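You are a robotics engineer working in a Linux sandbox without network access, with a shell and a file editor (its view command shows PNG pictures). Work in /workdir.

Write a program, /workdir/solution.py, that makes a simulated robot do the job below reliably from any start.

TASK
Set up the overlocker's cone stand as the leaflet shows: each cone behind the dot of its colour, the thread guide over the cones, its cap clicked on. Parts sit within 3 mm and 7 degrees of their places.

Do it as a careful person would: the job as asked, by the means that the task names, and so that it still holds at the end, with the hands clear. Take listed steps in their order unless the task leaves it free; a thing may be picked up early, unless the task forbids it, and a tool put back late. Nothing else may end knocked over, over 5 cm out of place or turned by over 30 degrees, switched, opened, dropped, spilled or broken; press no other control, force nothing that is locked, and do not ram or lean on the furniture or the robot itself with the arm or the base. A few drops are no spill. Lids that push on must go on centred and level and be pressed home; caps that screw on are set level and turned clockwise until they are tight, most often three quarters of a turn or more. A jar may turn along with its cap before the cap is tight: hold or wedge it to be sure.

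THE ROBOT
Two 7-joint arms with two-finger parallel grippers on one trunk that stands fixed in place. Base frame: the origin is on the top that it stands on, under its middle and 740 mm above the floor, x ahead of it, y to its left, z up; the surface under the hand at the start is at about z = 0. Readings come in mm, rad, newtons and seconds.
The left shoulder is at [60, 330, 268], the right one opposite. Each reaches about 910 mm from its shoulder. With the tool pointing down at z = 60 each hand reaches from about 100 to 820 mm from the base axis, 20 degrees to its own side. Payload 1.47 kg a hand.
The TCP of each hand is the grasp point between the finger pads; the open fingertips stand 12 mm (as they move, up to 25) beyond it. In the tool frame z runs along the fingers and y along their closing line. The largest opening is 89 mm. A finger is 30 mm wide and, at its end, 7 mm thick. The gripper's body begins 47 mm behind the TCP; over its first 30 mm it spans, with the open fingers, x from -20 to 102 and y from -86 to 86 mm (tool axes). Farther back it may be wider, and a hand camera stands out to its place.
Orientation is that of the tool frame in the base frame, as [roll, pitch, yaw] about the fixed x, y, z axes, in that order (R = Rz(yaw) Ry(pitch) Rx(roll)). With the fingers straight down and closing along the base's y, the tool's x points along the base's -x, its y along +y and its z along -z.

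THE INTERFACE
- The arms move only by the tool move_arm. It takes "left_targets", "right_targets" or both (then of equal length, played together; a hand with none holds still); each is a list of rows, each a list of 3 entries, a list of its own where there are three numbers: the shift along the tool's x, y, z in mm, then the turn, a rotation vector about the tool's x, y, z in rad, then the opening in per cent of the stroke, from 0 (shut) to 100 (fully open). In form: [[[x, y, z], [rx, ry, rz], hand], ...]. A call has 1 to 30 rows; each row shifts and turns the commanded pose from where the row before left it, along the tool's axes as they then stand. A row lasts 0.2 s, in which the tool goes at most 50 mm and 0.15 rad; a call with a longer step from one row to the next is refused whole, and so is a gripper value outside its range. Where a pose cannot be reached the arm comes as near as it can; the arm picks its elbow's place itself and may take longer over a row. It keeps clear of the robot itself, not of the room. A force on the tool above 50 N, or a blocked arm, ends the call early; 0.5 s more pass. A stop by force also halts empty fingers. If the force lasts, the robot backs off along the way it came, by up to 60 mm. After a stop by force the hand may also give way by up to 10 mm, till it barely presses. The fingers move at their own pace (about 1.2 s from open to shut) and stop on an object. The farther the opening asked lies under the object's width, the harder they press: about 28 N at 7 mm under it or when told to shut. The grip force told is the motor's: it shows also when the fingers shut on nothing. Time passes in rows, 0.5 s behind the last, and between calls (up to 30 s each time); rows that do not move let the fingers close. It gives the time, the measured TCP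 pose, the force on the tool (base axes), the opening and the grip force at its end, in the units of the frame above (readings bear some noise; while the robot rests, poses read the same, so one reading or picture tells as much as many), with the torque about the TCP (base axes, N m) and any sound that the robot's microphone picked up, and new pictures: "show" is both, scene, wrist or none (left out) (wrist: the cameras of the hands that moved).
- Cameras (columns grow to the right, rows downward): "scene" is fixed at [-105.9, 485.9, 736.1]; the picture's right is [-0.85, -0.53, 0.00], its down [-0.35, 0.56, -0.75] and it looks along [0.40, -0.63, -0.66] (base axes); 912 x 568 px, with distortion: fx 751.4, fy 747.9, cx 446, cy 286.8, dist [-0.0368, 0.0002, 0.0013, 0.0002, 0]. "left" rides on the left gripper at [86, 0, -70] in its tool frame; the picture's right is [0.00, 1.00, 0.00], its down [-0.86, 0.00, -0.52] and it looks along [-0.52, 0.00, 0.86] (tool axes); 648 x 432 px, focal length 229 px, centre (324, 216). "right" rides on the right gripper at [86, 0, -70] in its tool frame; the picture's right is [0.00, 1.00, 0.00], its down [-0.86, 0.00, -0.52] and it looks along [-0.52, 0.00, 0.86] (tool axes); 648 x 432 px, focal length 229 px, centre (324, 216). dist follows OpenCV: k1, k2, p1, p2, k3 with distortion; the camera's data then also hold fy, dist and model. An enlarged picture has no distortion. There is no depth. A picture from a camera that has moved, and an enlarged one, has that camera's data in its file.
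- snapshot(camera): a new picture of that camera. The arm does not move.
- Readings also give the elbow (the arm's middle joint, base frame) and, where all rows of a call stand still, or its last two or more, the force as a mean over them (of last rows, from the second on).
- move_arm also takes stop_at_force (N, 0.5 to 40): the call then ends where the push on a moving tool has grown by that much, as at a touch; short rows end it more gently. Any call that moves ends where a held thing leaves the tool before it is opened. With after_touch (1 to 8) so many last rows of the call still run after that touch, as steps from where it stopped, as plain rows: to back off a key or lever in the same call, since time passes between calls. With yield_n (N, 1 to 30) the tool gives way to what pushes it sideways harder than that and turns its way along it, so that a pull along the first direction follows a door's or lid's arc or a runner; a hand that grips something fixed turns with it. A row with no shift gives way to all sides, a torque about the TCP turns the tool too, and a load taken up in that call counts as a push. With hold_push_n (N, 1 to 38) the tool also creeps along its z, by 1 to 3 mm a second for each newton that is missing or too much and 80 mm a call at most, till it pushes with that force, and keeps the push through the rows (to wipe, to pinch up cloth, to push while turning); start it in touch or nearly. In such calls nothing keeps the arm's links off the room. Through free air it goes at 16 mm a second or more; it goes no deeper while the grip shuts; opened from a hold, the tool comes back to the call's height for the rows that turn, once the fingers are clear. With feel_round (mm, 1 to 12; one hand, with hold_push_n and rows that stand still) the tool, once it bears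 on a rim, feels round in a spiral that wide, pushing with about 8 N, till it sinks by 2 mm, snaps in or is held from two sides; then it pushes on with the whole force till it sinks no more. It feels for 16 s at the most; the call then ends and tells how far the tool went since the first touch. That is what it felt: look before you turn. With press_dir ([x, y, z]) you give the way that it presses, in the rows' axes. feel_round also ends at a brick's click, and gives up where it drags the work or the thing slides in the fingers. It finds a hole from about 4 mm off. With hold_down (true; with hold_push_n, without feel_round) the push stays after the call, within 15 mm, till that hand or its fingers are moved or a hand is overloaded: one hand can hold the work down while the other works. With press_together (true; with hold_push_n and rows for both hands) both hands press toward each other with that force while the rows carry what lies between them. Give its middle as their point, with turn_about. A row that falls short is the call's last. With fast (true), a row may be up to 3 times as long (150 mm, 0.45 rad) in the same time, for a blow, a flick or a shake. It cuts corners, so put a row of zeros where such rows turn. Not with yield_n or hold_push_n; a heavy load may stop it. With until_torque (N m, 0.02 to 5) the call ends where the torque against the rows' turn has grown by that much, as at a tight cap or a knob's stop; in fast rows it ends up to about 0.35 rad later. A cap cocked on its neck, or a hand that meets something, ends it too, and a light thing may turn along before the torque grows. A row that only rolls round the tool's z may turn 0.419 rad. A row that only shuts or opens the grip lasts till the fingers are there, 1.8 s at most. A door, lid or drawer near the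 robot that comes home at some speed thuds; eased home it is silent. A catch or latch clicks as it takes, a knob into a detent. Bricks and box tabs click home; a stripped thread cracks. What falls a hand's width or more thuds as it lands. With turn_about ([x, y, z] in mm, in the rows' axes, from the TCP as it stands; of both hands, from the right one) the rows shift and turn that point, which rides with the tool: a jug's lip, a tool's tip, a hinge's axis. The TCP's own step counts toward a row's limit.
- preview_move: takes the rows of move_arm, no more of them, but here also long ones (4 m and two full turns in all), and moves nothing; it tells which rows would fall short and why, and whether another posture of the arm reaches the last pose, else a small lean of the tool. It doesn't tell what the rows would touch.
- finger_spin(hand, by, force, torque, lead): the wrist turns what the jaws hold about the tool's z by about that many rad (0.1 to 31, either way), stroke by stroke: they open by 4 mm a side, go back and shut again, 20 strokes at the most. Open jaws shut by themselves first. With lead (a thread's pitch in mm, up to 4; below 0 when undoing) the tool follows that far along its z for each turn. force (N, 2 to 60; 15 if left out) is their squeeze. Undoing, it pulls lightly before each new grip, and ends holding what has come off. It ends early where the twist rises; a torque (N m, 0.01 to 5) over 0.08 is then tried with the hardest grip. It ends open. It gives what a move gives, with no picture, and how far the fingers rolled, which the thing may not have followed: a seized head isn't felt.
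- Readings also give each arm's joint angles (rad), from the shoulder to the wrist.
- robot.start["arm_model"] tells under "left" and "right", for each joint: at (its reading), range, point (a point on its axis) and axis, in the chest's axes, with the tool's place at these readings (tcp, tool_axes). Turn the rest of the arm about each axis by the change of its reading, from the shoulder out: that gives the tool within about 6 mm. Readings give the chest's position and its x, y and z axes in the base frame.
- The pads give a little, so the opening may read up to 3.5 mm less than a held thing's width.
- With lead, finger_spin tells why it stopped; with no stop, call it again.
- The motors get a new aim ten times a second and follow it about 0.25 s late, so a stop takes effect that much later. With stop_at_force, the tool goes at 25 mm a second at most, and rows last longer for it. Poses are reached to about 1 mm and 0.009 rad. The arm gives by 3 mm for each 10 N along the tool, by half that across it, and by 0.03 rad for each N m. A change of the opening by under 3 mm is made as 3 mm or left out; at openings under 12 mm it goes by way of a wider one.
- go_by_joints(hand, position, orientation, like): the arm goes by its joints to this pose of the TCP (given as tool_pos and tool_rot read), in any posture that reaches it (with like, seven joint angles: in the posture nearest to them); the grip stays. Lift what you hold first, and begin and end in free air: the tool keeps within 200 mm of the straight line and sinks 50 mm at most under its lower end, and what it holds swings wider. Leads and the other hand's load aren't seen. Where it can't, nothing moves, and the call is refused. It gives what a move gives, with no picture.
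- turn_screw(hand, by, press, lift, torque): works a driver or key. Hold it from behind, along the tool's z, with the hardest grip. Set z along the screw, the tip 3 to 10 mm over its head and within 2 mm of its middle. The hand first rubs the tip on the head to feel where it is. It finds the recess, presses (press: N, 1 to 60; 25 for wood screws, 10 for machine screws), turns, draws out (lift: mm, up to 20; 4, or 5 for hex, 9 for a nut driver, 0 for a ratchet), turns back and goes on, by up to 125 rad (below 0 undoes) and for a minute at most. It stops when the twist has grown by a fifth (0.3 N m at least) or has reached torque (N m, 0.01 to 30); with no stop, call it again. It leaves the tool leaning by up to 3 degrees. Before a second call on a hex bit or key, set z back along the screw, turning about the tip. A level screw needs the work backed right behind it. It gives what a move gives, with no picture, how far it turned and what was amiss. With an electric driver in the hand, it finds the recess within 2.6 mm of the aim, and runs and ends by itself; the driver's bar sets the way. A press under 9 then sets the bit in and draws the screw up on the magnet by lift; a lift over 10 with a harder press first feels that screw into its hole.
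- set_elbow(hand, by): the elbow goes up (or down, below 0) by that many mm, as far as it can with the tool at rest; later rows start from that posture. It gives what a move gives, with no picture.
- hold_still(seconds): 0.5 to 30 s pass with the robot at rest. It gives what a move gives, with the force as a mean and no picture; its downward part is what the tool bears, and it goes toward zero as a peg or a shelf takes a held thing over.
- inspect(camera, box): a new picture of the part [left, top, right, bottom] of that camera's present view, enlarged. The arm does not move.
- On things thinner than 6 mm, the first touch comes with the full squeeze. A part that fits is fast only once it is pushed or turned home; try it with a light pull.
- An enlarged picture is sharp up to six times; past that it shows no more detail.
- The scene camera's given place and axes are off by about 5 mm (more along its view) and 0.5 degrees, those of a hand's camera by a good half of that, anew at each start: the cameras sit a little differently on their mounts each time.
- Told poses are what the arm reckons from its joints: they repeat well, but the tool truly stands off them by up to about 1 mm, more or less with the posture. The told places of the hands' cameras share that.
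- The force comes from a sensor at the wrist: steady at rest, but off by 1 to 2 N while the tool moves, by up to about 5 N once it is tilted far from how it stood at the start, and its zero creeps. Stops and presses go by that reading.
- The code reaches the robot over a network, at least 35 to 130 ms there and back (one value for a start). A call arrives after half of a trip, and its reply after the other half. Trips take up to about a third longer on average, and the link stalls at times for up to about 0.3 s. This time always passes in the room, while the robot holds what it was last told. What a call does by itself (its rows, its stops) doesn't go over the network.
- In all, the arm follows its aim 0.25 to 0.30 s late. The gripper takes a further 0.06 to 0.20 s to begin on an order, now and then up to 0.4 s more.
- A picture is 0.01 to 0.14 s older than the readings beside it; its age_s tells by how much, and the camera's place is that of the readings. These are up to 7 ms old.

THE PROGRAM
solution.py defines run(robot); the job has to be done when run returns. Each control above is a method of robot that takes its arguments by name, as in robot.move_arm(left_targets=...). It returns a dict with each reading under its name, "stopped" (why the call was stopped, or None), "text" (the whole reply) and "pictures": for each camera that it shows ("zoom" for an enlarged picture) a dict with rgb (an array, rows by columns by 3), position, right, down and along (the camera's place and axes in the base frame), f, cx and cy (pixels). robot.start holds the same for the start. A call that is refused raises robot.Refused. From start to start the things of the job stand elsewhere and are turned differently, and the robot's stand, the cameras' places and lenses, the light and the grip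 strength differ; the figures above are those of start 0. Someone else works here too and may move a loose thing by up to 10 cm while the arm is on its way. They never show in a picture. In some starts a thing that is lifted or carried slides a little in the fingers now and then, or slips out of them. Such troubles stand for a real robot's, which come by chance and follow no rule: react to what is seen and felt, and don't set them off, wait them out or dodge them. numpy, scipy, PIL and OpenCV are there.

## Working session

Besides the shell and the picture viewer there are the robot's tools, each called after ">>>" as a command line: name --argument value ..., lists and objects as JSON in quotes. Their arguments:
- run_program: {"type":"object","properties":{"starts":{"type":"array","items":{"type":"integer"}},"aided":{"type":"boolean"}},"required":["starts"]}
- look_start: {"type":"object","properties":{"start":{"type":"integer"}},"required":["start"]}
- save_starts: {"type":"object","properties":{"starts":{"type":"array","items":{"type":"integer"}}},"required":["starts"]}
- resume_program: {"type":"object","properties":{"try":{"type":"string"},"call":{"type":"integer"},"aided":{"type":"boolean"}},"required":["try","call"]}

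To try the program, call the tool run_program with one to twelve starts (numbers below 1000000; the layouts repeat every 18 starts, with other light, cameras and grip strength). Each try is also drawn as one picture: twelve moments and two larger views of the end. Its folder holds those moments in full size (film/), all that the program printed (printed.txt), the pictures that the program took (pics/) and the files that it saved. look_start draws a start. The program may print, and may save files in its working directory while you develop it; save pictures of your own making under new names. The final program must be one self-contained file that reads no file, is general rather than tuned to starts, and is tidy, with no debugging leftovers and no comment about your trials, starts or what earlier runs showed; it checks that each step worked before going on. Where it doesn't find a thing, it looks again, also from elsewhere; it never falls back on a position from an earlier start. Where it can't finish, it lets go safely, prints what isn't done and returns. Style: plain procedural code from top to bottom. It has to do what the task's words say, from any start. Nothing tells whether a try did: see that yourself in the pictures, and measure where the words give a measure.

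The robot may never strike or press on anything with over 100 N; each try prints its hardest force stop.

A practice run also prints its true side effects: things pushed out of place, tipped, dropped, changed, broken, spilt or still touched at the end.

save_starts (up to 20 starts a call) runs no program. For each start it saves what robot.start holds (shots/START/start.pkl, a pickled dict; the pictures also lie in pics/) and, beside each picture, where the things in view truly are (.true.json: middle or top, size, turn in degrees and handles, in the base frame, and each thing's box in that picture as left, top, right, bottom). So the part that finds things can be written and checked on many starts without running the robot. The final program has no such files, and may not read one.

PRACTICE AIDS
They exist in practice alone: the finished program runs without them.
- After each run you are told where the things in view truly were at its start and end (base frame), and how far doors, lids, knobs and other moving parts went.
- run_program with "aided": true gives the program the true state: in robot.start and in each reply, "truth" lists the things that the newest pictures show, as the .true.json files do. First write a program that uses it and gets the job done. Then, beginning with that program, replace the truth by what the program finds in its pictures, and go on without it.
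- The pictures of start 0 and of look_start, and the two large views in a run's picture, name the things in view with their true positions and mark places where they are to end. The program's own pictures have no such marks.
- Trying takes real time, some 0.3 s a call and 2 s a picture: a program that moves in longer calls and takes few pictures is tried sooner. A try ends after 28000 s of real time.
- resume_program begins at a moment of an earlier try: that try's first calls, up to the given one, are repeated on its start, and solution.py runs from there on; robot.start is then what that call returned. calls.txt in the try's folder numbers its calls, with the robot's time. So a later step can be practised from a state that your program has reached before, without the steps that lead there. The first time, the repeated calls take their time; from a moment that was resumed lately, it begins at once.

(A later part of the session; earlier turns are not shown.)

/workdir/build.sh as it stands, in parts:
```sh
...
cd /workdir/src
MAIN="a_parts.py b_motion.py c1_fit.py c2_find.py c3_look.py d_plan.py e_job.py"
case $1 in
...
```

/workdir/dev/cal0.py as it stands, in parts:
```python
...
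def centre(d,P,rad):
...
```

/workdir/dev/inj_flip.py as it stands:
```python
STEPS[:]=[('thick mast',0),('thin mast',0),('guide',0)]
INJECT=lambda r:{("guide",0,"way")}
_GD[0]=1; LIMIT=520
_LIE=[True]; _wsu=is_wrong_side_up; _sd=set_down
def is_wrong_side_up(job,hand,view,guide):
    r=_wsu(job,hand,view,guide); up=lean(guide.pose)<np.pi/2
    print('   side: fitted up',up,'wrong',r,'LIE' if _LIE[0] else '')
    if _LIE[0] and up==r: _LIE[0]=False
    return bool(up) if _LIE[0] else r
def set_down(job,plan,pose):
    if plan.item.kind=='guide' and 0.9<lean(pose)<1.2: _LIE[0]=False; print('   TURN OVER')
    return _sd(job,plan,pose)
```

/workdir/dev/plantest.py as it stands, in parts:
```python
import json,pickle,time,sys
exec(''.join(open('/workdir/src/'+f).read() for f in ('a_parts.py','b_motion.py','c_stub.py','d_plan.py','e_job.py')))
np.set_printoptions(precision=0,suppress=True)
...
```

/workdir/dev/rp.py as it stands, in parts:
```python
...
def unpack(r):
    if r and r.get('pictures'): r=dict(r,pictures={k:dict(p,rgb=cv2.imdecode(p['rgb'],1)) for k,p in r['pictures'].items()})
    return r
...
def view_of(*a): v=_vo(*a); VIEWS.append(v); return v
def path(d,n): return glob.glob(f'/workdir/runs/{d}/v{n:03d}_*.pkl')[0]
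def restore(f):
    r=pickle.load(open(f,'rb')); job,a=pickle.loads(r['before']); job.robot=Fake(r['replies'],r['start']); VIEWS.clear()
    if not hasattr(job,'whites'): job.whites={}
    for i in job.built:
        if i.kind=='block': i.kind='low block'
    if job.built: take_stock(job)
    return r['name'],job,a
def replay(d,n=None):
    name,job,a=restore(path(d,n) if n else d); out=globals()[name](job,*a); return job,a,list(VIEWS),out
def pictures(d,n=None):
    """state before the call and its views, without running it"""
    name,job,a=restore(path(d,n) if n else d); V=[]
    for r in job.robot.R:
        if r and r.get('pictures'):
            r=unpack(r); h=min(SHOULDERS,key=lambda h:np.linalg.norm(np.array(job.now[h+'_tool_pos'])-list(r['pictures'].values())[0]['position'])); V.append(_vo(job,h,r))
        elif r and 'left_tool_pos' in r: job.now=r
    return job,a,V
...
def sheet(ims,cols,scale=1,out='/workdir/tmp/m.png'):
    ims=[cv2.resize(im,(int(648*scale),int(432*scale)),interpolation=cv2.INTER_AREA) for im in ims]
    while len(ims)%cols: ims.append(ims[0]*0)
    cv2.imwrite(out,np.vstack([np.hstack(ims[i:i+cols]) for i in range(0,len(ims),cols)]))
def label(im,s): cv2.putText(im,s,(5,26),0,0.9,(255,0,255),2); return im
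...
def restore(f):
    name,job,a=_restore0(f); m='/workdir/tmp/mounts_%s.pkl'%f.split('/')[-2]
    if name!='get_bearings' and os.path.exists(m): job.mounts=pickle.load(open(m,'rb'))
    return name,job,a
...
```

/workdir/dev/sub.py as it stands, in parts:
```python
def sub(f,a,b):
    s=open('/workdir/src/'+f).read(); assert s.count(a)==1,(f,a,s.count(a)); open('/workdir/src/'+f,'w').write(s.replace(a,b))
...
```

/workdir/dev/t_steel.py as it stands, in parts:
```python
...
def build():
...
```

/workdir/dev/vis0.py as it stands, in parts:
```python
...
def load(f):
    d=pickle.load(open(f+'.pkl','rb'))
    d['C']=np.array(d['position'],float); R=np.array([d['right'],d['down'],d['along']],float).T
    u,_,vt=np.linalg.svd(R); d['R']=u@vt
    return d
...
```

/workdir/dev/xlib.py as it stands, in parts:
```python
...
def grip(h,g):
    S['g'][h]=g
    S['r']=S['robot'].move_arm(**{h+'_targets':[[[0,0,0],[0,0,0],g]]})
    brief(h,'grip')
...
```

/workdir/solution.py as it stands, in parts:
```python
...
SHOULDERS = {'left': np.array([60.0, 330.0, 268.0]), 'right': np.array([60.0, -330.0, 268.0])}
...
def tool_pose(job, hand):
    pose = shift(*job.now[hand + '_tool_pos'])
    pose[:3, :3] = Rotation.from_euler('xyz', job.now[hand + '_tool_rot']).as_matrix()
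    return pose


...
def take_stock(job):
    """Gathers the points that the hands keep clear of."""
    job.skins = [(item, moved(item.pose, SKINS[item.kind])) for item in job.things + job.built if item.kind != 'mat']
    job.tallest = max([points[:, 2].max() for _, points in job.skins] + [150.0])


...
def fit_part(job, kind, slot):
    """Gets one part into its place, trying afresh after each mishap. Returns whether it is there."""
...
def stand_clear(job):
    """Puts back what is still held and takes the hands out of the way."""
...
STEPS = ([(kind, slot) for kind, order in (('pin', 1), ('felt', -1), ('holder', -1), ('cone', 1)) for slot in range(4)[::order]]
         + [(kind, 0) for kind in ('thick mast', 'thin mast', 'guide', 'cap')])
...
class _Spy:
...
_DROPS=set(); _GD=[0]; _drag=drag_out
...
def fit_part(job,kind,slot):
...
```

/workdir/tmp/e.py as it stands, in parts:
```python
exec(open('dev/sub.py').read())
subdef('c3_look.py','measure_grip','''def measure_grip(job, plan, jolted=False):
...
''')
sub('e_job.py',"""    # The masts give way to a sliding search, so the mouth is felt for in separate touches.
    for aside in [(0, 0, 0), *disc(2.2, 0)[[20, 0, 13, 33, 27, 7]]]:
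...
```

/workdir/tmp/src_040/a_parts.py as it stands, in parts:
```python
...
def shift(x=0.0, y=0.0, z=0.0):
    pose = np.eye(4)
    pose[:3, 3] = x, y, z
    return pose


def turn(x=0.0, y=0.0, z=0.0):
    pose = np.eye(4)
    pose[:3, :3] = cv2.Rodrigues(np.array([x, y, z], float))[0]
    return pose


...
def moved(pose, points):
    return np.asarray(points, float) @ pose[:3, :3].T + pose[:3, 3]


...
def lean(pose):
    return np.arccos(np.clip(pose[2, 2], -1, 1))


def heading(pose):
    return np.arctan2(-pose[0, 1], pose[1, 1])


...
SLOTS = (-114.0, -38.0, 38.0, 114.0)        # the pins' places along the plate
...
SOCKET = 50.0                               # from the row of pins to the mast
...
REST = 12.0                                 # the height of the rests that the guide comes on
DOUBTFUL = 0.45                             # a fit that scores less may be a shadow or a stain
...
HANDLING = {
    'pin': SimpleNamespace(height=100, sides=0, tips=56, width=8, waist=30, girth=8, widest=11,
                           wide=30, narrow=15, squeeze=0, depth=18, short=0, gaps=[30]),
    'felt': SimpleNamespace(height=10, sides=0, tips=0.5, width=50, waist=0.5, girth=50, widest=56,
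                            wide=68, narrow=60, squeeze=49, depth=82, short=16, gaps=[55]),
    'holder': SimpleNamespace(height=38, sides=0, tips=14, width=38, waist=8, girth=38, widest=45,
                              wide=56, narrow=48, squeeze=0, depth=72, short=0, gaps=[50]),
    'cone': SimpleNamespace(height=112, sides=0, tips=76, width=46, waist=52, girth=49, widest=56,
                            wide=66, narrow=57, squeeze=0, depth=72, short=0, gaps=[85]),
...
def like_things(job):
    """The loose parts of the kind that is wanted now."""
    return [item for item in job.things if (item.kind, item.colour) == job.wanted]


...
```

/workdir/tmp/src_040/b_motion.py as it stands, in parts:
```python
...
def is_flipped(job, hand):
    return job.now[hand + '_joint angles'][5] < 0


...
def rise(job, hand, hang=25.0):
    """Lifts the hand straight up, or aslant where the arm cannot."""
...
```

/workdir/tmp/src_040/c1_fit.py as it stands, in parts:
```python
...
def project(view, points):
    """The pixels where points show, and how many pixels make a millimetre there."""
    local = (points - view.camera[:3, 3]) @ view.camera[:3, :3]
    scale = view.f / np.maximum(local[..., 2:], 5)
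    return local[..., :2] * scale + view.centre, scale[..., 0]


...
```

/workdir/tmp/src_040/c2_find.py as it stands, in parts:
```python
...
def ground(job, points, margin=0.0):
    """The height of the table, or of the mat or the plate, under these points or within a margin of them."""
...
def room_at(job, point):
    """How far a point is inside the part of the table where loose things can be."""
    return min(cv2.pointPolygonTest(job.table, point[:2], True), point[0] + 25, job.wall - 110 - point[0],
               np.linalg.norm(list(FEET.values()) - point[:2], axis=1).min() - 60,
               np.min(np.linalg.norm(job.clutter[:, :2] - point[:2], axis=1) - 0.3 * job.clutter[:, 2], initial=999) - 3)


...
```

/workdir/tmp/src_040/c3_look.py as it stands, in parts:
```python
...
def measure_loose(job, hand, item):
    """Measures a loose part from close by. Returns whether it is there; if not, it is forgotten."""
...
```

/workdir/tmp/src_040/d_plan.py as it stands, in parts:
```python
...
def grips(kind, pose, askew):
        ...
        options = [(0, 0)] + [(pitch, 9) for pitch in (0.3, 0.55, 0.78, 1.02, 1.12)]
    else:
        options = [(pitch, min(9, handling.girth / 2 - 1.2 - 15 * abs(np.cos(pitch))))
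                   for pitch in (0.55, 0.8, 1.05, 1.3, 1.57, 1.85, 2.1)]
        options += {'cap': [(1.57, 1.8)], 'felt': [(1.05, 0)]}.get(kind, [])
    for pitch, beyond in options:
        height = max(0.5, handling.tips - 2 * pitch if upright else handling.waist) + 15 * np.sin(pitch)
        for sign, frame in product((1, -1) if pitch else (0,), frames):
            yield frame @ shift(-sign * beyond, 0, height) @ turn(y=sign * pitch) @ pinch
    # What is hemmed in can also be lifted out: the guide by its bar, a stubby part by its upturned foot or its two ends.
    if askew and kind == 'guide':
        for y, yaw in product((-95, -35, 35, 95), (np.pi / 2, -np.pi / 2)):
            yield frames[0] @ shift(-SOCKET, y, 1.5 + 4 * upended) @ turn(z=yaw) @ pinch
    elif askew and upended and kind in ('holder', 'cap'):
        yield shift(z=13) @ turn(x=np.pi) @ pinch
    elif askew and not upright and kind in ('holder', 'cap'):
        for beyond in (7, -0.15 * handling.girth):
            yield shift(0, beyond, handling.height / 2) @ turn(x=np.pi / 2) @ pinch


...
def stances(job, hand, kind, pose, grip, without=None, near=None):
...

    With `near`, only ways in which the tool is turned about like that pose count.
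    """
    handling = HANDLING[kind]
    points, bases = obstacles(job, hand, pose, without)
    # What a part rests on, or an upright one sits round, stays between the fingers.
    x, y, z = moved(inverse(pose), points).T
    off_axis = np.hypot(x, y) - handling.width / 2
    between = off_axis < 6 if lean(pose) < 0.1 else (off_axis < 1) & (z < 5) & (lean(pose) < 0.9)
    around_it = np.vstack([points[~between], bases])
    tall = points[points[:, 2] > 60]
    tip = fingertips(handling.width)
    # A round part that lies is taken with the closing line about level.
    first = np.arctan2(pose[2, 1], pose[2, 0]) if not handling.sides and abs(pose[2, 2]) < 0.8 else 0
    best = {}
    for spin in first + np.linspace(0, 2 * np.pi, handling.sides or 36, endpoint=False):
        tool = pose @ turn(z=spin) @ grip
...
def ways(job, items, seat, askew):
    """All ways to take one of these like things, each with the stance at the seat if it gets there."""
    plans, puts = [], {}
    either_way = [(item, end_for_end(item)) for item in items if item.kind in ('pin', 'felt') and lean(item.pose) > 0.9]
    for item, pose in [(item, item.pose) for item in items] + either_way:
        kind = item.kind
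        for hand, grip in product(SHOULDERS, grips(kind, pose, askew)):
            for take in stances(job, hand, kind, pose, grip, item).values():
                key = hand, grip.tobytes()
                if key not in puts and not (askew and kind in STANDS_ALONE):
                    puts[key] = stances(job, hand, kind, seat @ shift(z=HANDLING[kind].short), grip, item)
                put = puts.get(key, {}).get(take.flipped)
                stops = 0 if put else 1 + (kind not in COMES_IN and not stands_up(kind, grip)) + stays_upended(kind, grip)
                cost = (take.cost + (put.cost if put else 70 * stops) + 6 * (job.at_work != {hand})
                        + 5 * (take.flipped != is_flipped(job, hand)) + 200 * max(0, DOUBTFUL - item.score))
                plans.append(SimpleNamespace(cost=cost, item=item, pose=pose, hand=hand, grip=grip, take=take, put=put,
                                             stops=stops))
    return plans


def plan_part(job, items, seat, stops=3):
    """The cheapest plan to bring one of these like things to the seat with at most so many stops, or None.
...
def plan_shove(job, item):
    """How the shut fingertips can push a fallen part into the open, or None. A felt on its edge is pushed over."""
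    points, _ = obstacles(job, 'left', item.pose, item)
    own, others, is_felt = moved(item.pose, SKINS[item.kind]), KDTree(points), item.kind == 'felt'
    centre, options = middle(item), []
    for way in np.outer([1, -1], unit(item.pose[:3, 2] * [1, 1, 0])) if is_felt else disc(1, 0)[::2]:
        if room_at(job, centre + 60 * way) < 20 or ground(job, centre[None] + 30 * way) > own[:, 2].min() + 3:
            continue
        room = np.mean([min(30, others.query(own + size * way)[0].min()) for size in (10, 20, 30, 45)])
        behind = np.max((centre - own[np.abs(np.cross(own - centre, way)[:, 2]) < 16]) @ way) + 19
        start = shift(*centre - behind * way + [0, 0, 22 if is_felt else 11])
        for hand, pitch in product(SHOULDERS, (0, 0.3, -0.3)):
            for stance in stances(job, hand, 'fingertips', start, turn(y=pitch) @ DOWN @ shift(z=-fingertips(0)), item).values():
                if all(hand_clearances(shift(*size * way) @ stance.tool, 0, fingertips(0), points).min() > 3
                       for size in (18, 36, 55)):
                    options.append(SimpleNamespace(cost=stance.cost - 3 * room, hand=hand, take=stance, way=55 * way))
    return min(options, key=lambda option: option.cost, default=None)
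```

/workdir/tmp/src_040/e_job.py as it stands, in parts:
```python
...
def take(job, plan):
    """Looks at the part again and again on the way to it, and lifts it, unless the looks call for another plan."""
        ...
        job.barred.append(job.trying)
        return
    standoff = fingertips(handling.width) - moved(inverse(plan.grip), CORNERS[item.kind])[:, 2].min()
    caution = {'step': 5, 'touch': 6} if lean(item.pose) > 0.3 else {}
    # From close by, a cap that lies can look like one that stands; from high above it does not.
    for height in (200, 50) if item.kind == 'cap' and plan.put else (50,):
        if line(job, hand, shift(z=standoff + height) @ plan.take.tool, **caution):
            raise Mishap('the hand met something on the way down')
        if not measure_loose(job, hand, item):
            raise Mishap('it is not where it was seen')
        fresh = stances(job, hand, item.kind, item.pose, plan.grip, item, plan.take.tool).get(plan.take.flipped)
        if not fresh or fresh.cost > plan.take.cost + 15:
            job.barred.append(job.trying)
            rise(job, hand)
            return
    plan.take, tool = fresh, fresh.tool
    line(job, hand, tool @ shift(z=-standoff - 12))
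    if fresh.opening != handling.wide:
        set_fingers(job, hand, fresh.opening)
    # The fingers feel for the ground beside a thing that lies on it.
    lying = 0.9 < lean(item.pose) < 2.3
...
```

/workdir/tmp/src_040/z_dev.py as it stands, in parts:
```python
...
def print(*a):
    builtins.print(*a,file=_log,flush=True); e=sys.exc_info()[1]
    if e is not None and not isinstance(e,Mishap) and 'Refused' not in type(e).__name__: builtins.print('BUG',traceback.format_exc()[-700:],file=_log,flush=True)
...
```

View /workdir/tmp/m.png

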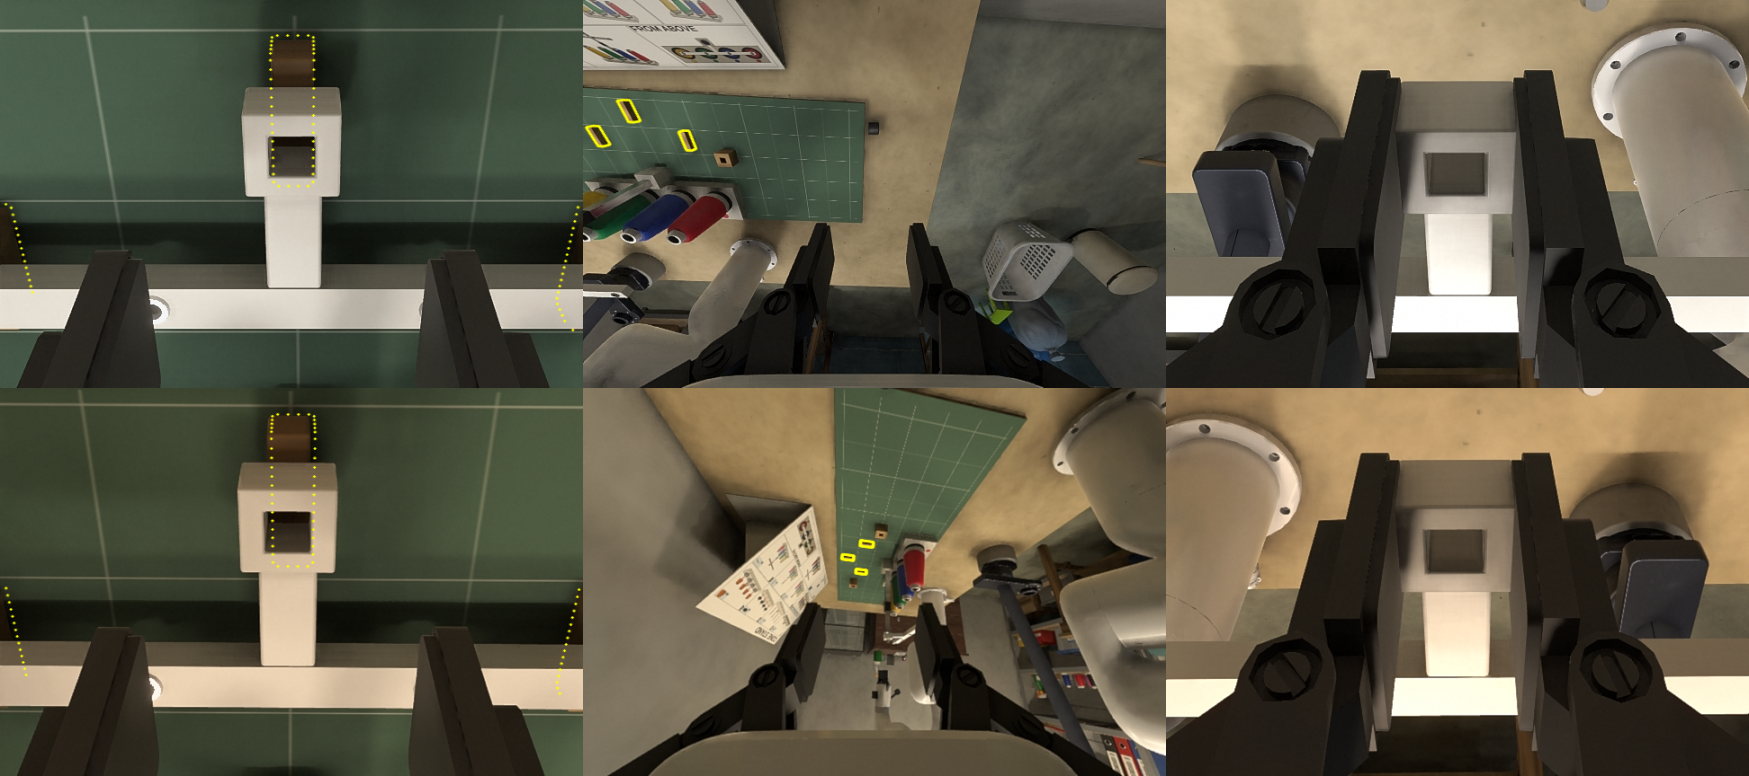

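```bash
cd /workdir && export OMP_NUM_THREADS=1 OPENBLAS_NUM_THREADS=1; cat > tmp/ed.py <<'E'
exec(open('dev/sub.py').read())
sub('d_plan.py',"""            yield frame @ shift(-sign * beyond, 0, height) @ turn(y=sign * pitch) @ pinch
""","""            yield frame @ shift(-sign * beyond, 0, height) @ turn(y=sign * pitch) @ pinch
    # Where the guide lies clear of the ground, the fingers reach down past its block for a surer hold.
    if kind == 'guide' and upright and not askew:
        yield from (frame @ shift(z=4 - REST) @ pinch for frame in frames)
""")
sub('d_plan.py',"""    between = off_axis < 6 if lean(pose) < 0.1 else""","""    between = off_axis < 6 + 3 * (kind == 'guide') if lean(pose) < 0.1 else""")
sub('d_plan.py',"""                        + 5 * (take.flipped != is_flipped(job, hand)) + 200 * max(0, DOUBTFUL - item.score))
""","""                        + 5 * (take.flipped != is_flipped(job, hand)) + 200 * max(0, DOUBTFUL - item.score)
                        + 8 * (kind == 'guide' and grip[2, 3] > 20))
""")
sub('d_plan.py',"""        if room_at(job, centre + 60 * way) < 20 or ground(job, centre[None] + 30 * way) > own[:, 2].min() + 3:
            continue
""","""        if (room_at(job, centre + 60 * way) < 20 or room_at(job, own[np.argmax(own @ way)] + 55 * way) < 0
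                or ground(job, centre[None] + 30 * way) > own[:, 2].min() + 3):
            continue
""")
sub('e_job.py',"""        measure_loose(job, hand, item)
    rise(job, hand)
    return True
""","""        measure_loose(job, hand, item)
    job.barred.append(job.trying)
    rise(job, hand)
    return True
""")
E
python3 tmp/ed.py
cat > dev/t_cost.py <<'E'
exec(open('/workdir/dev/rp.py').read())
import re
def show(p): return '%s%s c%.0f o%d/%s z%.0f tw%.0f'%(p.hand[0],'F' if p.take.flipped else ' ',p.cost,p.take.opening,p.put and p.put.opening,p.grip[2,3],np.degrees(heading(p.put.tool)) if p.put else 999) if p else 'NONE'
kind=sys.argv[1]; tips=[float(x) for x in sys.argv[2].split(',')]
for d in sorted(glob.glob('/workdir/runs/039_*')+glob.glob('/workdir/runs/040_*')):
    d=d.split('/')[-1]; t=open(f'/workdir/runs/{d}/log.txt').read()
    for m in re.finditer('== %s (\d)'%kind,t):
        n=int(re.search(r'v(\d+) look_again',t[m.start():]).group(1)); job=restore(path(d,n))[1]; out=[]
        for tp in tips:
            HANDLING[kind].tips=tp; out.append(show(plan_part(job,like_things(job),job.seat)))
        print(d[-3:],m.group(1),' | '.join(out),flush=True)
E
python3 dev/t_cost.py guide 2 2>&1 | grep -v Warn; python3 dev/t_cost.py cone 76,66,60 2>&1 | grep -v Warn
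```

```text
  for m in re.finditer('== %s (\d)'%kind,t):
180 0 r  c10 o44/44 z17 tw-0
182 0 r  c3 o44/44 z17 tw180
184 0 r  c4 o44/44 z17 tw-180
185 0 r  c5 o44/44 z17 tw-180
190 0 r  c5 o44/44 z17 tw-179
194 0 r  c3 o44/44 z17 tw-180
195 0 r  c3 o44/44 z17 tw180
196 0 r  c3 o44/44 z17 tw-180
186 0 l  c3 o44/44 z17 tw180
187 0 r  c6 o44/44 z17 tw180
188 0 r  c11 o44/44 z17 tw0
189 0 r  c4 o44/44 z17 tw-180
191 0 l  c3 o44/44 z17 tw179
192 0 r  c4 o44/44 z17 tw180
193 0 r  c4 o44/44 z17 tw180
197 0 r  c6 o44/44 z17 tw179
  for m in re.finditer('== %s (\d)'%kind,t):
180 0 rF c17 o66/66 z99 tw-120 | rF c16 o66/66 z89 tw-120 | rF c16 o66/66 z83 tw-120
180 1 r  c73 o66/None z99 tw999 | r  c73 o66/None z89 tw999 | r  c73 o66/None z83 tw999
180 2 r  c4 o66/66 z99 tw100 | r  c6 o66/66 z89 tw100 | r  c7 o66/66 z83 tw100
180 3 r  c4 o66/66 z99 tw-90 | r  c4 o66/66 z89 tw-90 | r  c4 o66/66 z83 tw-90
182 0 r  c6 o66/66 z99 tw-70 | r  c5 o66/66 z89 tw-70 | r  c5 o66/66 z83 tw-70
182 1 l  c4 o66/66 z99 tw80 | l  c4 o66/66 z89 tw80 | l  c5 o66/66 z83 tw80
182 2 l  c14 o66/66 z99 tw80 | l  c15 o66/66 z89 tw80 | l  c15 o66/66 z83 tw80
182 3 l  c4 o66/66 z99 tw-110 | l  c4 o66/66 z89 tw-110 | l  c4 o66/66 z83 tw-110
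184 0 rF c20 o66/66 z99 tw-70 | rF c19 o66/66 z89 tw-70 | rF c18 o66/66 z83 tw-70
184 1 r  c10 o66/66 z99 tw100 | r  c12 o66/66 z89 tw100 | r  c13 o66/66 z83 tw100
184 2 r  c3 o66/66 z99 tw100 | r  c3 o66/66 z89 tw100 | r  c4 o66/66 z83 tw100
184 3 r  c3 o66/66 z99 tw-90 | r  c4 o66/66 z89 tw-90 | r  c4 o66/66 z83 tw-90
185 0 rF c20 o66/66 z99 tw-90 | rF c19 o66/66 z89 tw-80 | rF c18 o66/66 z83 tw-70
185 1 r  c10 o66/66 z99 tw-100 | r  c11 o66/66 z89 tw-100 | r  c11 o66/66 z83 tw-90
185 2 r  c3 o66/66 z99 tw-90 | r  c3 o66/66 z89 tw-90 | r  c3 o66/66 z83 tw-90
185 3 r  c4 o66/66 z99 tw-90 | r  c12 o57/66 z89 tw-90 | r  c13 o57/66 z83 tw-90
190 0 rF c20 o66/66 z99 tw-70 | rF c19 o66/66 z89 tw-70 | rF c18 o66/66 z83 tw-70
190 1 r  c6 o66/66 z99 tw100 | r  c8 o66/66 z89 tw100 | r  c9 o66/66 z83 tw100
190 2 r  c3 o66/66 z99 tw100 | r  c3 o66/66 z89 tw100 | r  c4 o66/66 z83 tw100
190 3 r  c3 o66/66 z99 tw-90 | r  c4 o66/66 z89 tw-90 | r  c4 o66/66 z83 tw-90
194 0 r  c4 o66/66 z99 tw-70 | r  c5 o66/66 z89 tw-70 | r  c5 o66/66 z83 tw-70
194 1 l  c4 o66/66 z99 tw100 | l  c4 o66/66 z89 tw100 | l  c5 o66/66 z83 tw100
194 2 l  c3 o66/66 z99 tw100 | l  c3 o66/66 z89 tw100 | l  c4 o66/66 z83 tw100
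194 3 l  c3 o66/66 z99 tw-110 | l  c3 o66/66 z89 tw-110 | l  c3 o66/66 z83 tw-110
195 0 r  c7 o66/66 z99 tw-70 | l  c31 o66/66 z89 tw-150 | l  c30 o66/66 z83 tw-150
195 1 l  c6 o66/66 z99 tw100 | l  c6 o66/66 z89 tw100 | l  c6 o66/66 z83 tw100
195 2 l  c3 o66/66 z99 tw100 | l  c3 o66/66 z89 tw100 | l  c4 o66/66 z83 tw100
195 3 l  c4 o66/66 z99 tw-110 | l  c4 o66/66 z89 tw-110 | l  c4 o66/66 z83 tw-110
196 0 r  c6 o66/66 z99 tw110 | r  c6 o66/66 z89 tw110 | r  c6 o66/66 z83 tw110
196 1 l  c4 o66/66 z99 tw80 | l  c4 o66/66 z89 tw80 | l  c5 o66/66 z83 tw90
196 2 l  c3 o66/66 z99 tw100 | l  c4 o66/66 z89 tw100 | l  c5 o66/66 z83 tw100
196 3 l  c3 o66/66 z99 tw-110 | l  c3 o66/66 z89 tw-110 | l  c3 o66/66 z83 tw-110
186 0 l  c4 o66/66 z99 tw110 | l  c4 o66/66 z89 tw110 | l  c4 o66/66 z83 tw110
186 1 l  c4 o66/66 z99 tw100 | l  c4 o66/66 z89 tw-110 | l  c4 o66/66 z83 tw-110
186 2 l  c6 o66/66 z99 tw100 | l  c6 o66/66 z89 tw100 | l  c6 o66/66 z83 tw100
186 3 l  c5 o66/66 z99 tw-100 | l  c6 o66/66 z89 tw-100 | l  c6 o66/66 z83 tw-100
187 0 r  c8 o66/66 z99 tw-80 | rF c24 o66/66 z89 tw100 | rF c23 o66/66 z83 tw100
187 1 r  c7 o66/66 z99 tw-90 | r  c8 o66/66 z89 tw-90 | r  c9 o66/66 z83 tw-90
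187 2 r  c3 o66/66 z99 tw-80 | r  c3 o66/66 z89 tw-80 | r  c3 o66/66 z83 tw-90
187 3 r  c3 o66/66 z99 tw-90 | r  c4 o66/66 z89 tw-90 | r  c4 o66/66 z83 tw-90
188 0 rF c20 o66/66 z99 tw-70 | rF c19 o66/66 z89 tw-70 | rF c18 o66/66 z83 tw-70
188 1 r  c10 o66/66 z99 tw90 | r  c11 o66/66 z89 tw90 | r  c12 o66/66 z83 tw90
188 2 r  c14 o66/66 z99 tw100 | r  c14 o66/66 z89 tw100 | r  c14 o66/66 z83 tw100
188 3 r  c3 o66/66 z99 tw-90 | r  c3 o66/66 z89 tw-90 | r  c3 o66/66 z83 tw-90
189 0 rF c19 o66/66 z99 tw-70 | rF c18 o66/66 z89 tw-70 | rF c18 o66/66 z83 tw-70
189 1 r  c9 o66/66 z99 tw100 | r  c10 o66/66 z89 tw100 | r  c11 o66/66 z83 tw100
189 2 r  c3 o66/66 z99 tw100 | r  c3 o66/66 z89 tw100 | r  c4 o66/66 z83 tw100
189 3 r  c3 o66/66 z99 tw-90 | r  c4 o66/66 z89 tw-90 | r  c4 o66/66 z83 tw-90
191 0 l  c3 o66/66 z99 tw-110 | l  c3 o66/66 z89 tw-110 | l  c4 o66/66 z83 tw-110
191 1 l  c4 o66/66 z99 tw100 | l  c4 o66/66 z89 tw100 | l  c4 o66/66 z83 tw100
191 2 l  c3 o66/66 z99 tw100 | l  c3 o66/66 z89 tw100 | l  c3 o66/66 z83 tw100
191 3 l  c8 o66/66 z99 tw-100 | l  c9 o66/66 z89 tw-100 | l  c10 o66/66 z83 tw-90
192 0 rF c21 o66/66 z99 tw-80 | rF c20 o66/66 z89 tw-80 | rF c20 o66/66 z83 tw-70
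192 1 r  c9 o66/66 z99 tw-80 | r  c10 o66/66 z89 tw-90 | r  c11 o66/66 z83 tw-90
192 2 r  c3 o66/66 z99 tw-80 | r  c3 o66/66 z89 tw-80 | r  c3 o66/66 z83 tw-80
192 3 r  c3 o66/66 z99 tw-90 | r  c3 o66/66 z89 tw-90 | r  c3 o66/66 z83 tw-90
193 0 rF c24 o66/66 z99 tw-70 | rF c23 o66/66 z89 tw-70 | rF c23 o66/66 z83 tw-70
193 1 r  c10 o66/66 z99 tw100 | r  c11 o66/66 z89 tw100 | r  c12 o66/66 z83 tw100
193 2 r  c3 o66/66 z99 tw100 | r  c3 o66/66 z89 tw100 | r  c4 o66/66 z83 tw100
193 3 r  c4 o66/66 z99 tw-90 | r  c4 o66/66 z89 tw-90 | r  c5 o66/66 z83 tw-90
197 0 r  c72 o66/None z99 tw999 | rF c29 o66/66 z89 tw80 | rF c28 o66/66 z83 tw80
197 1 r  c9 o66/66 z99 tw-80 | r  c10 o66/66 z89 tw-90 | r  c11 o66/66 z83 tw-90
197 2 r  c17 o66/66 z99 tw-80 | r  c17 o66/66 z89 tw-90 | r  c17 o66/66 z83 tw-90
197 3 r  c4 o66/66 z99 tw-90 | r  c4 o66/66 z89 tw-90 | r  c4 o66/66 z83 tw-90
```

```bash
cd /workdir && export OMP_NUM_THREADS=1 OPENBLAS_NUM_THREADS=1; cat > tmp/ed.py <<'E'
exec(open('dev/sub.py').read())
sub('a_parts.py',"height=112, sides=0, tips=76, width=46,","height=112, sides=0, tips=62, width=48,")
E
python3 tmp/ed.py
cat > dev/mkresume.py <<'E'
"""usage: mkresume.py RUN_DIR 'cone 0' [extra file/line ...] -> builds solution.py, prints the call to resume from"""
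import sys,re,glob,pickle,base64,zlib,subprocess,os
d,step=sys.argv[1:3]; t=open(f'/workdir/runs/{d}/log.txt').read()
n=int(re.search(r'v(\d+) look_again',t[t.index('== '+step):]).group(1))
before=pickle.load(open(glob.glob(f'/workdir/runs/{d}/v{n:03d}_*.pkl')[0],'rb'))['before']
job,_=pickle.loads(before); now=job.now['time']
calls=[l.split() for l in open(f'/workdir/runs/{d}/calls.txt')]
c=min(calls,key=lambda c:(abs(float(c[1])-now),int(c[0]))); print('call',c,now)
code='''
import base64,zlib
_STATE=%r
_SEED=1
def run(robot):
    global _RNG
    _RNG=np.random.default_rng(_SEED)
    if INJECT: _DROPS.update(INJECT(_RNG))
    job,_=pickle.loads(zlib.decompress(base64.b64decode(_STATE))); job.robot=_Spy(robot); job.now=robot.start
    job.aim={h:tool_pose(job,h) for h in SHOULDERS}; take_stock(job)
    try:
        for step in [s for s in STEPS if s not in job.fitted]:
            if not fit_part(job,*step): print('NOT DONE',step); break
    except _Limit: print('CRASH limit')
    stand_clear(job)
'''%base64.b64encode(zlib.compress(before)).decode()
for x in sys.argv[3:]: code+=(open(x).read() if os.path.exists(x) else x)+'\n'
subprocess.run(['/workdir/build.sh','dev']); open('/workdir/solution.py','a').write(code)
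E
sed -i '/^STEPS/d' dev/inj_flip.py; python3 dev/mkresume.py 040_start187 'cone 0' dev/inj_flip.py
```

```text
2143 ../solution.py
call ['402', '598.2', 's', 'go_by_joints'] 598.2
```

>>> resume_program --try "040_start187" --call 402 --aided true

```text
start 187: the program ran to its end; ended at 1316 s after 486 calls; force stops 0; side effects: none; picture: runs/042_start187/film.png
truly, at the start (base frame, mm): spool pin middle [232.0, 173.0, 59.0], turned -90.0 degrees; felt cushion middle [178.0, -425.0, 11.0], turned -58.0 degrees; cone holder middle [332.0, -415.0, 28.0], turned -90.0 degrees; yellow overlock cone middle [422.0, 45.0, 65.0], turned -90.0 degrees; spool pin middle [232.0, 121.0, 59.0], turned -90.0 degrees; felt cushion middle [146.0, -518.0, 5.0], turned -70.0 degrees; cone holder middle [321.0, -572.0, 28.0], turned -46.0 degrees; green overlock cone middle [322.0, 145.0, 65.0], turned -90.0 degrees; spool pin middle [232.0, 69.0, 59.0], turned -90.0 degrees; felt cushion middle [176.0, -621.0, 11.0], turned 134.0 degrees; cone holder middle [424.0, -415.0, 28.0], turned -90.0 degrees; blue overlock cone middle [420.0, 125.0, 65.0], turned -94.0 degrees; spool pin middle [232.0, 17.0, 59.0], turned -90.0 degrees; felt cushion middle [325.0, -489.0, 14.0], turned -156.0 degrees; cone holder middle [466.0, -546.0, 28.0], turned 105.0 degrees; red overlock cone middle [322.0, 45.0, 65.0], turned -90.0 degrees
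truly, at the end (base frame, mm): felt cushion middle [257.0, -314.0, 36.0], turned -126.0 degrees; yellow overlock cone middle [258.0, -85.0, 97.0], turned -80.0 degrees; felt cushion middle [257.0, -238.0, 36.0], turned -89.0 degrees; green overlock cone middle [257.0, -163.0, 97.0], turned -119.0 degrees; felt cushion middle [257.0, -162.0, 36.0], turned -65.0 degrees; blue overlock cone middle [258.0, -238.0, 97.0], turned -124.0 degrees; felt cushion middle [257.0, -85.0, 36.0], turned 42.0 degrees; red overlock cone middle [258.0, -313.0, 97.0], turned 160.0 degrees; thick mast middle [306.0, -200.0, 100.0], turned -180.0 degrees; thin mast middle [302.0, -200.0, 212.0], turned -90.0 degrees; thread guide middle [277.0, -200.0, 250.0], turned 90.0 degrees; mast cap middle [299.0, -200.0, 268.0], turned 91.0 degrees
```

```bash
cd /workdir; grep -v '^   #' runs/042_start187/log.txt | grep -v 'look_again.*\] $' | cut -c1-220 | sed -n '1,/== cap/p'
```

```text
== cone 0 real 493 cpu 1
 take cone/r(322,45,60) s0.63 right cost 23 flip True put toollean 0.00 pitch -0.00 
  v002 measure_loose [0s] cone/r(322,46,60) s0.81 d [-0.2  1.2 -0.1] r [-0.1  0.2 -0. ] True ERR [-0.2  1.  -0.2] tilt 0/0
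#15 REFUSED go_by_joints it found no way there; nothing moved [ 258.8 -313.2  313.6]
  v003 measure_grip [0s] d [0.1 0.1 0.1] r [ 0.2 -0.1 -0. ] s0.74 ERR [ 0.8  0.4 -0.6] tilt 0/0
  v004 measure_seat [0s] d [-0.2 -0.3  0. ] r [ 0.   0.  -0.1] s['0.86']
  v005 measure_grip [0s] d [ 0.3 -0.2  0.3] r [ 0.2 -0.1 -0. ] s0.78 ERR [ 0.3 -0.1 -0.5] tilt 0/0
  v006 measure_seat [0s] d [-0.1 -0.2  0.1] r [-0.   0.  -0.1] s['0.83']
  v007 measure_grip [0s] d [-0.2  0.  -0.9] r [-0.  -0.1 -0. ] s0.78 ERR [ 0.7 -0.  -1.5] tilt 0/0
  v008 measure_seat [0s] d [-0.3  0.4 -0.1] r [ 0.  -0.   0.1] s['0.83']
  v009 sits [0s] cone/r(259,-312,91) s0.80 d [1.2 1.1 0.1] r [ 0.3 -0.8 -0.2] True ERR [ 0.7  0.7 -0.5] tilt 0/0 TRUE [258, -313, 97]
== cone 1 real 539 cpu 2
 take cone/b(420,125,60) s0.50 right cost 14 flip False put toollean 0.01 pitch -0.00 
  v011 measure_loose [0s] cone/b(419,125,60) s0.78 d [-0.8  0.2 -0.2] r [-0.2  0.7  0. ] True ERR [-0.7  0.4 -0.2] tilt 0/0
  v012 measure_grip [0s] d [0.9 0.2 0. ] r [0.2 0.8 0. ] s0.70 ERR [ 0.1  0.6 -1. ] tilt 1/1
  v013 measure_seat [0s] d [-0.5 -0.3 -0. ] r [0.  0.  0.1] s['0.81']
  v014 measure_grip [0s] d [ 0.3  0.2 -0.2] r [-0. -1.  0.] s0.64 ERR [ 0.6  0.  -0.8] tilt 1/0
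  v015 measure_seat [0s] d [ 0.2 -0.  -0. ] r [0.  0.  0.1] s['0.72']
  v016 measure_grip [0s] d [-0.   0.1  0.1] r [ 0.1  0.1 -0. ] s0.64 ERR [ 0.5  1.  -0.7] tilt 0/1
  v017 measure_seat [0s] d [ 0.1 -0.1 -0. ] r [0.  0.  0.1] s['0.72']
  v018 sits [0s] cone/b(258,-238,91) s0.83 d [ 0.6 -0.1 -0.1] r [ 0.  -0.7  0. ] True ERR [-0.1  0.2 -0.7] tilt 0/0 TRUE [258, -238, 97]
== cone 2 real 582 cpu 4
 take cone/g(322,145,60) s0.61 right cost 4 flip False put toollean 0.01 pitch -0.00 
  v020 measure_loose [0s] cone/g(321,146,60) s0.79 d [-0.5  0.1 -0.2] r [-0.7 -0.1  0. ] True ERR [-0.7  0.7 -0.2] tilt 0/0
  v021 measure_grip [0s] d [ 0.4  0.5 -0.6] r [ 0.1 -0.  -0. ] s0.72 ERR [-0.5  1.  -1.6] tilt 0/0
  v022 measure_seat [0s] d [ 0.2 -0.2 -0. ] r [ 0.  -0.  -0.2] s['0.83']
  v023 measure_grip [0s] d [0.3 0.4 0.3] r [-0.  -0.6 -0. ] s0.68 ERR [-0.1  0.7 -1.1] tilt 0/0
  v024 measure_seat [0s] d [ 0.   0.3 -0.1] r [ 0.  -0.  -0.1] s['0.76']
  v025 measure_grip [0s] d [-0.1 -0.7 -0.1] r [ 0.  0. -0.] s0.69 ERR [-0.7  1.3 -1.2] tilt 0/0
  v026 measure_seat [0s] d [-0.4  0.1 -0.1] r [ 0.  -0.  -0.1] s['0.76']
  v027 sits [0s] cone/g(257,-162,91) s0.81 d [ 0.2 -1.2  0. ] r [-0.5 -0.8 -0. ] True ERR [-0.   0.7 -0.6] tilt 0/0 TRUE [257, -163, 97]
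== cone 3 real 624 cpu 6
 take cone/y(421,45,60) s0.53 right cost 5 flip False put toollean 0.01 pitch -0.00 
  v029 measure_loose [0s] cone/y(421,46,60) s0.79 d [ 0.1  0.6 -0.1] r [-0.3  0.1  0. ] True ERR [-0.5  0.9 -0.2] tilt 0/0
  v030 measure_grip [0s] d [ 1.4  0.1 -1. ] r [0.1 0.  0. ] s0.65 ERR [-0.5 -0.9 -1.4] tilt 0/1
  v031 measure_seat [0s] d [-0.  -0.9  0. ] r [-0.  -0.   0.1] s['0.81']
  v032 measure_grip [0s] d [-0.3 -0.6  0.5] r [ 0.1 -0.  -0. ] s0.76 ERR [-0.1 -0.6 -0.9] tilt 0/0
  v033 measure_seat [0s] d [ 0.1  0.1 -0. ] r [-0. -0.  0.] s['0.74']
  v034 sits [0s] cone/y(258,-85,91) s0.82 d [0.6 1.4 0. ] r [ 0.  -0.8 -0.1] True ERR [-0.5  0.2 -0.6] tilt 0/0 TRUE [258, -85, 97]
== thick mast 0 real 658 cpu 7
 take thick mast(407,-35,77) s0.54 right cost 3 flip False put toollean 0.00 pitch -0.00 
  v036 measure_loose [0s] thick mast(407,-33,77) s0.78 d [ 0.1 -2.1  0.2] r [-0.4 -0.   2.1] True
  v037 measure_grip [0s] d [-0.1  0.2 -0.8] r [-0.3 -0.9 -0. ] s0.72
  v038 measure_seat [0s] d [-0.1  0.3  0. ] r [-0.  -0.   0.1] s['0.80']
  v039 measure_grip [0s] d [-0.3 -0.3  0.5] r [-0.2  1.9 -0. ] s0.77
  v040 measure_seat [0s] d [-0.4 -0.   0. ] r [-0.   0.  -0.2] s['0.80']
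  v041 sits [0s] thick mast(306,-199,84) s0.75 d [-1.   0.7 -0. ] r [0.1 0.  0.2] True
== thin mast 0 real 695 cpu 8
 take thin mast(357,-354,52) s0.52 right cost 2 flip False put toollean 0.00 pitch -0.00 
  v043 measure_loose [0s] thin mast(357,-355,52) s0.74 d [-0.4  0.3 -0.1] r [-0.3 -0.2  1.4] True
  v044 measure_grip [0s] d [ 0.   0.2 -1.8] r [-0.1 -0.3  0. ] s0.69
  v045 measure_seat [0s] d [ 0.6  0.3 -0. ] r [-0.6 -0.7 -0.4] s['0.74']
  v046 measure_grip [0s] d [-0.  -0.2  0.6] r [ 0.1  0.  -0. ] s0.69
  v047 measure_seat [0s] d [-0.1 -0.4 -0. ] r [ 0.4 -0.5  0.6] s['0.74']
  v048 sits [0s] thin mast(307,-199,197) s0.73 d [-0.2  0.2 -0. ] r [-0.2  0.5  0.2] True
== guide 0 real 726 cpu 9
 take guide(388,-199,25) s0.63 right cost 5 flip False put toollean 0.01 pitch 0.00 
  v050 measure_loose [0s] guide(387,-199,26) s0.82 d [-0.7  0.   0.6] r [-0.4 -0.5 -0. ] True
INJECTED DROP ('guide', 0) way [ 447.9 -204.4  349.6]
guide 1: it slipped out of the fingers
  v051 look_around [20s] +guide(437,-196,28) L0.37 s0.50
 take guide(437,-196,28) L0.37 s0.50 right cost 84 flip False stop [ 449.7 -460.2    8.8] L0.0 toollean 0.37 pitch -0.00 
   side: fitted up True wrong False LIE
  v053 measure_loose [1s] guide(435,-199,27) L2.94 s0.65 d [-1.6 -3.4 16.6] r [-303.8   -1.6  -24.2] True
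 take guide(435,-199,27) L2.94 s0.65 right cost 152 flip False stop [382.1  28.6  22.8] L3.1 toollean 0.20 pitch -3.14 
   side: fitted up False wrong True LIE
  v055 measure_loose [1s] guide(435,-200,29) L2.91 s0.61 d [-0.4  1.  -0.3] r [ 0.3 -3.2  0. ] True
  v056 measure_grip [1s] d [ 3.8 -0.3  0.7] r [ 0.4 10.2  0.6] s0.36
 take guide(332,29,18) L3.14 s0.45 left cost 123 flip False stop [387.8 148.4  71.7] L1.0 toollean 1.02 pitch 2.12 
   side: fitted up False wrong True LIE
  v058 measure_loose [1s] guide(333,36,16) L3.07 s0.60 d [-0.  -5.2 -1.5] r [1.3 6.6 3.9] True
   TURN OVER
  v059 measure_grip [1s] d [ 4.2 -0.  -3.3] r [-0.1 -4.6 -0.3] s0.71
 take guide(369,130,14) s0.45 left cost 15 flip False put toollean 0.00 pitch 0.00 
   side: fitted up True wrong False 
  v061 measure_loose [0s] guide(380,140,14) s0.70 d [15.  -0.4  0.4] r [-0.1 -0.9  0.1] True
  v062 measure_grip [0s] d [0.5 0.9 1. ] r [ 0.2 -3.7  0.1] s0.61
  v063 measure_seat [0s] d [-0.3  1.7 -0. ] r [-0.4 -0.1  0.1] s['0.70']
  v064 sits [0s] guide(246,-198,244) L0.08 s0.61 d [-10.5  -0.4  -0.4] r [ 0.1 -8.3 -0.6] True
== cap 0 real 907 cpu 37
```

```bash
cd /workdir && export OMP_NUM_THREADS=1 OPENBLAS_NUM_THREADS=1; cat > tmp/v1.py <<'E'
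exec(open('/workdir/dev/rp.py').read())
ims=[]
for n in (53,58,61):
    job,a,V=pictures('042_start187',n); print(n,len(V))
    row=[label(v.rgb[...,::-1].copy(),str(n)) for v in V[:4]]
    ims+=row+[row[0]*0]*(4-len(row))
sheet(ims,4,0.75)
E
python3 tmp/v1.py
```

```text
53 4
58 5
61 4
```

View /workdir/tmp/m.png

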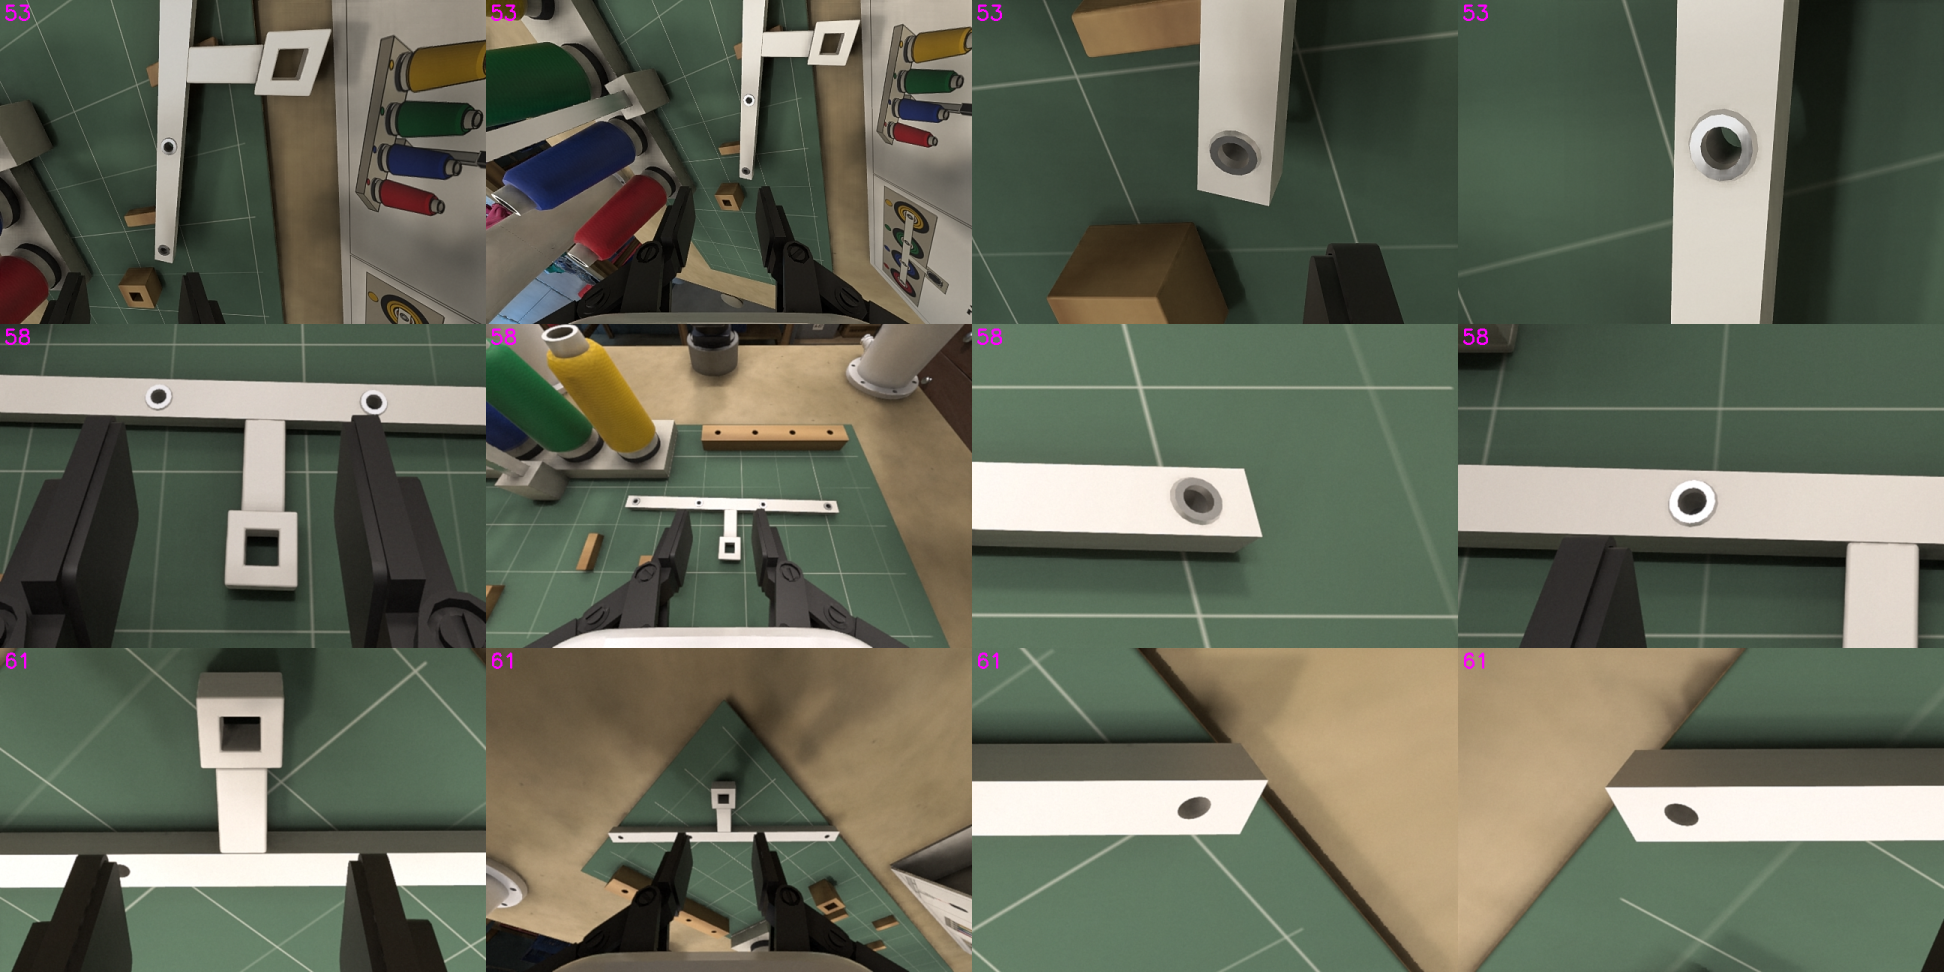

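```bash
cd /workdir && export OMP_NUM_THREADS=1 OPENBLAS_NUM_THREADS=1; cat > dev/t_eye.py <<'E'
exec(open('/workdir/dev/rp.py').read())
import re
S=[]
class Done(Exception): pass
def is_wrong_side_up(job,hand,view,guide):
    V=[]
    for r in job.robot.R:
        if r and r.get('pictures'): V.append(_vo(job,hand,unpack(r)))
    for v in V:
        v.edges={}; v.tints={}
        pts=[moved(guide.pose,[-SOCKET,y,10*(lean(guide.pose)<np.pi/2)]) for y in SLOTS]
        k=int(np.argmin([np.linalg.norm(project(v,p)[0]-[324,216]) for p in pts]))
        S.append((TAG,guide.pose,SLOTS[k],dict(camera=v.camera,f=v.f,centre=v.centre,png=cv2.imencode('.png',v.rgb)[1])))
    raise Done
for f in sorted(glob.glob('/workdir/runs/03[6-9]_*/log.txt')+glob.glob('/workdir/runs/04*/log.txt')):
    d=f.split('/')[3]; t=open(f).read()
    if '== guide' not in t: continue
    ns=[int(n) for n in re.findall(r'v(\d+) measure_loose \[\d+s\] guide',t)][1:]
    if d.startswith('041'): ns=ns[:7]
    for n in ns:
        TAG=d[:3]+'/'+d[9:]+'/%d'%n
        try: replay(d,n)
        except Done: pass
        except Exception as e: print(TAG,type(e),e)
pickle.dump(S,open('/workdir/tmp/eyes.pkl','wb')); print(len(S))
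E
time timeout 560 python3 dev/t_eye.py 2>&1 | tail -20
```

```text
036/173/118 <class 'IndexError'> pop from empty list
241
real	5m21.889s
user	5m12.148s
sys	0m1.100s
```

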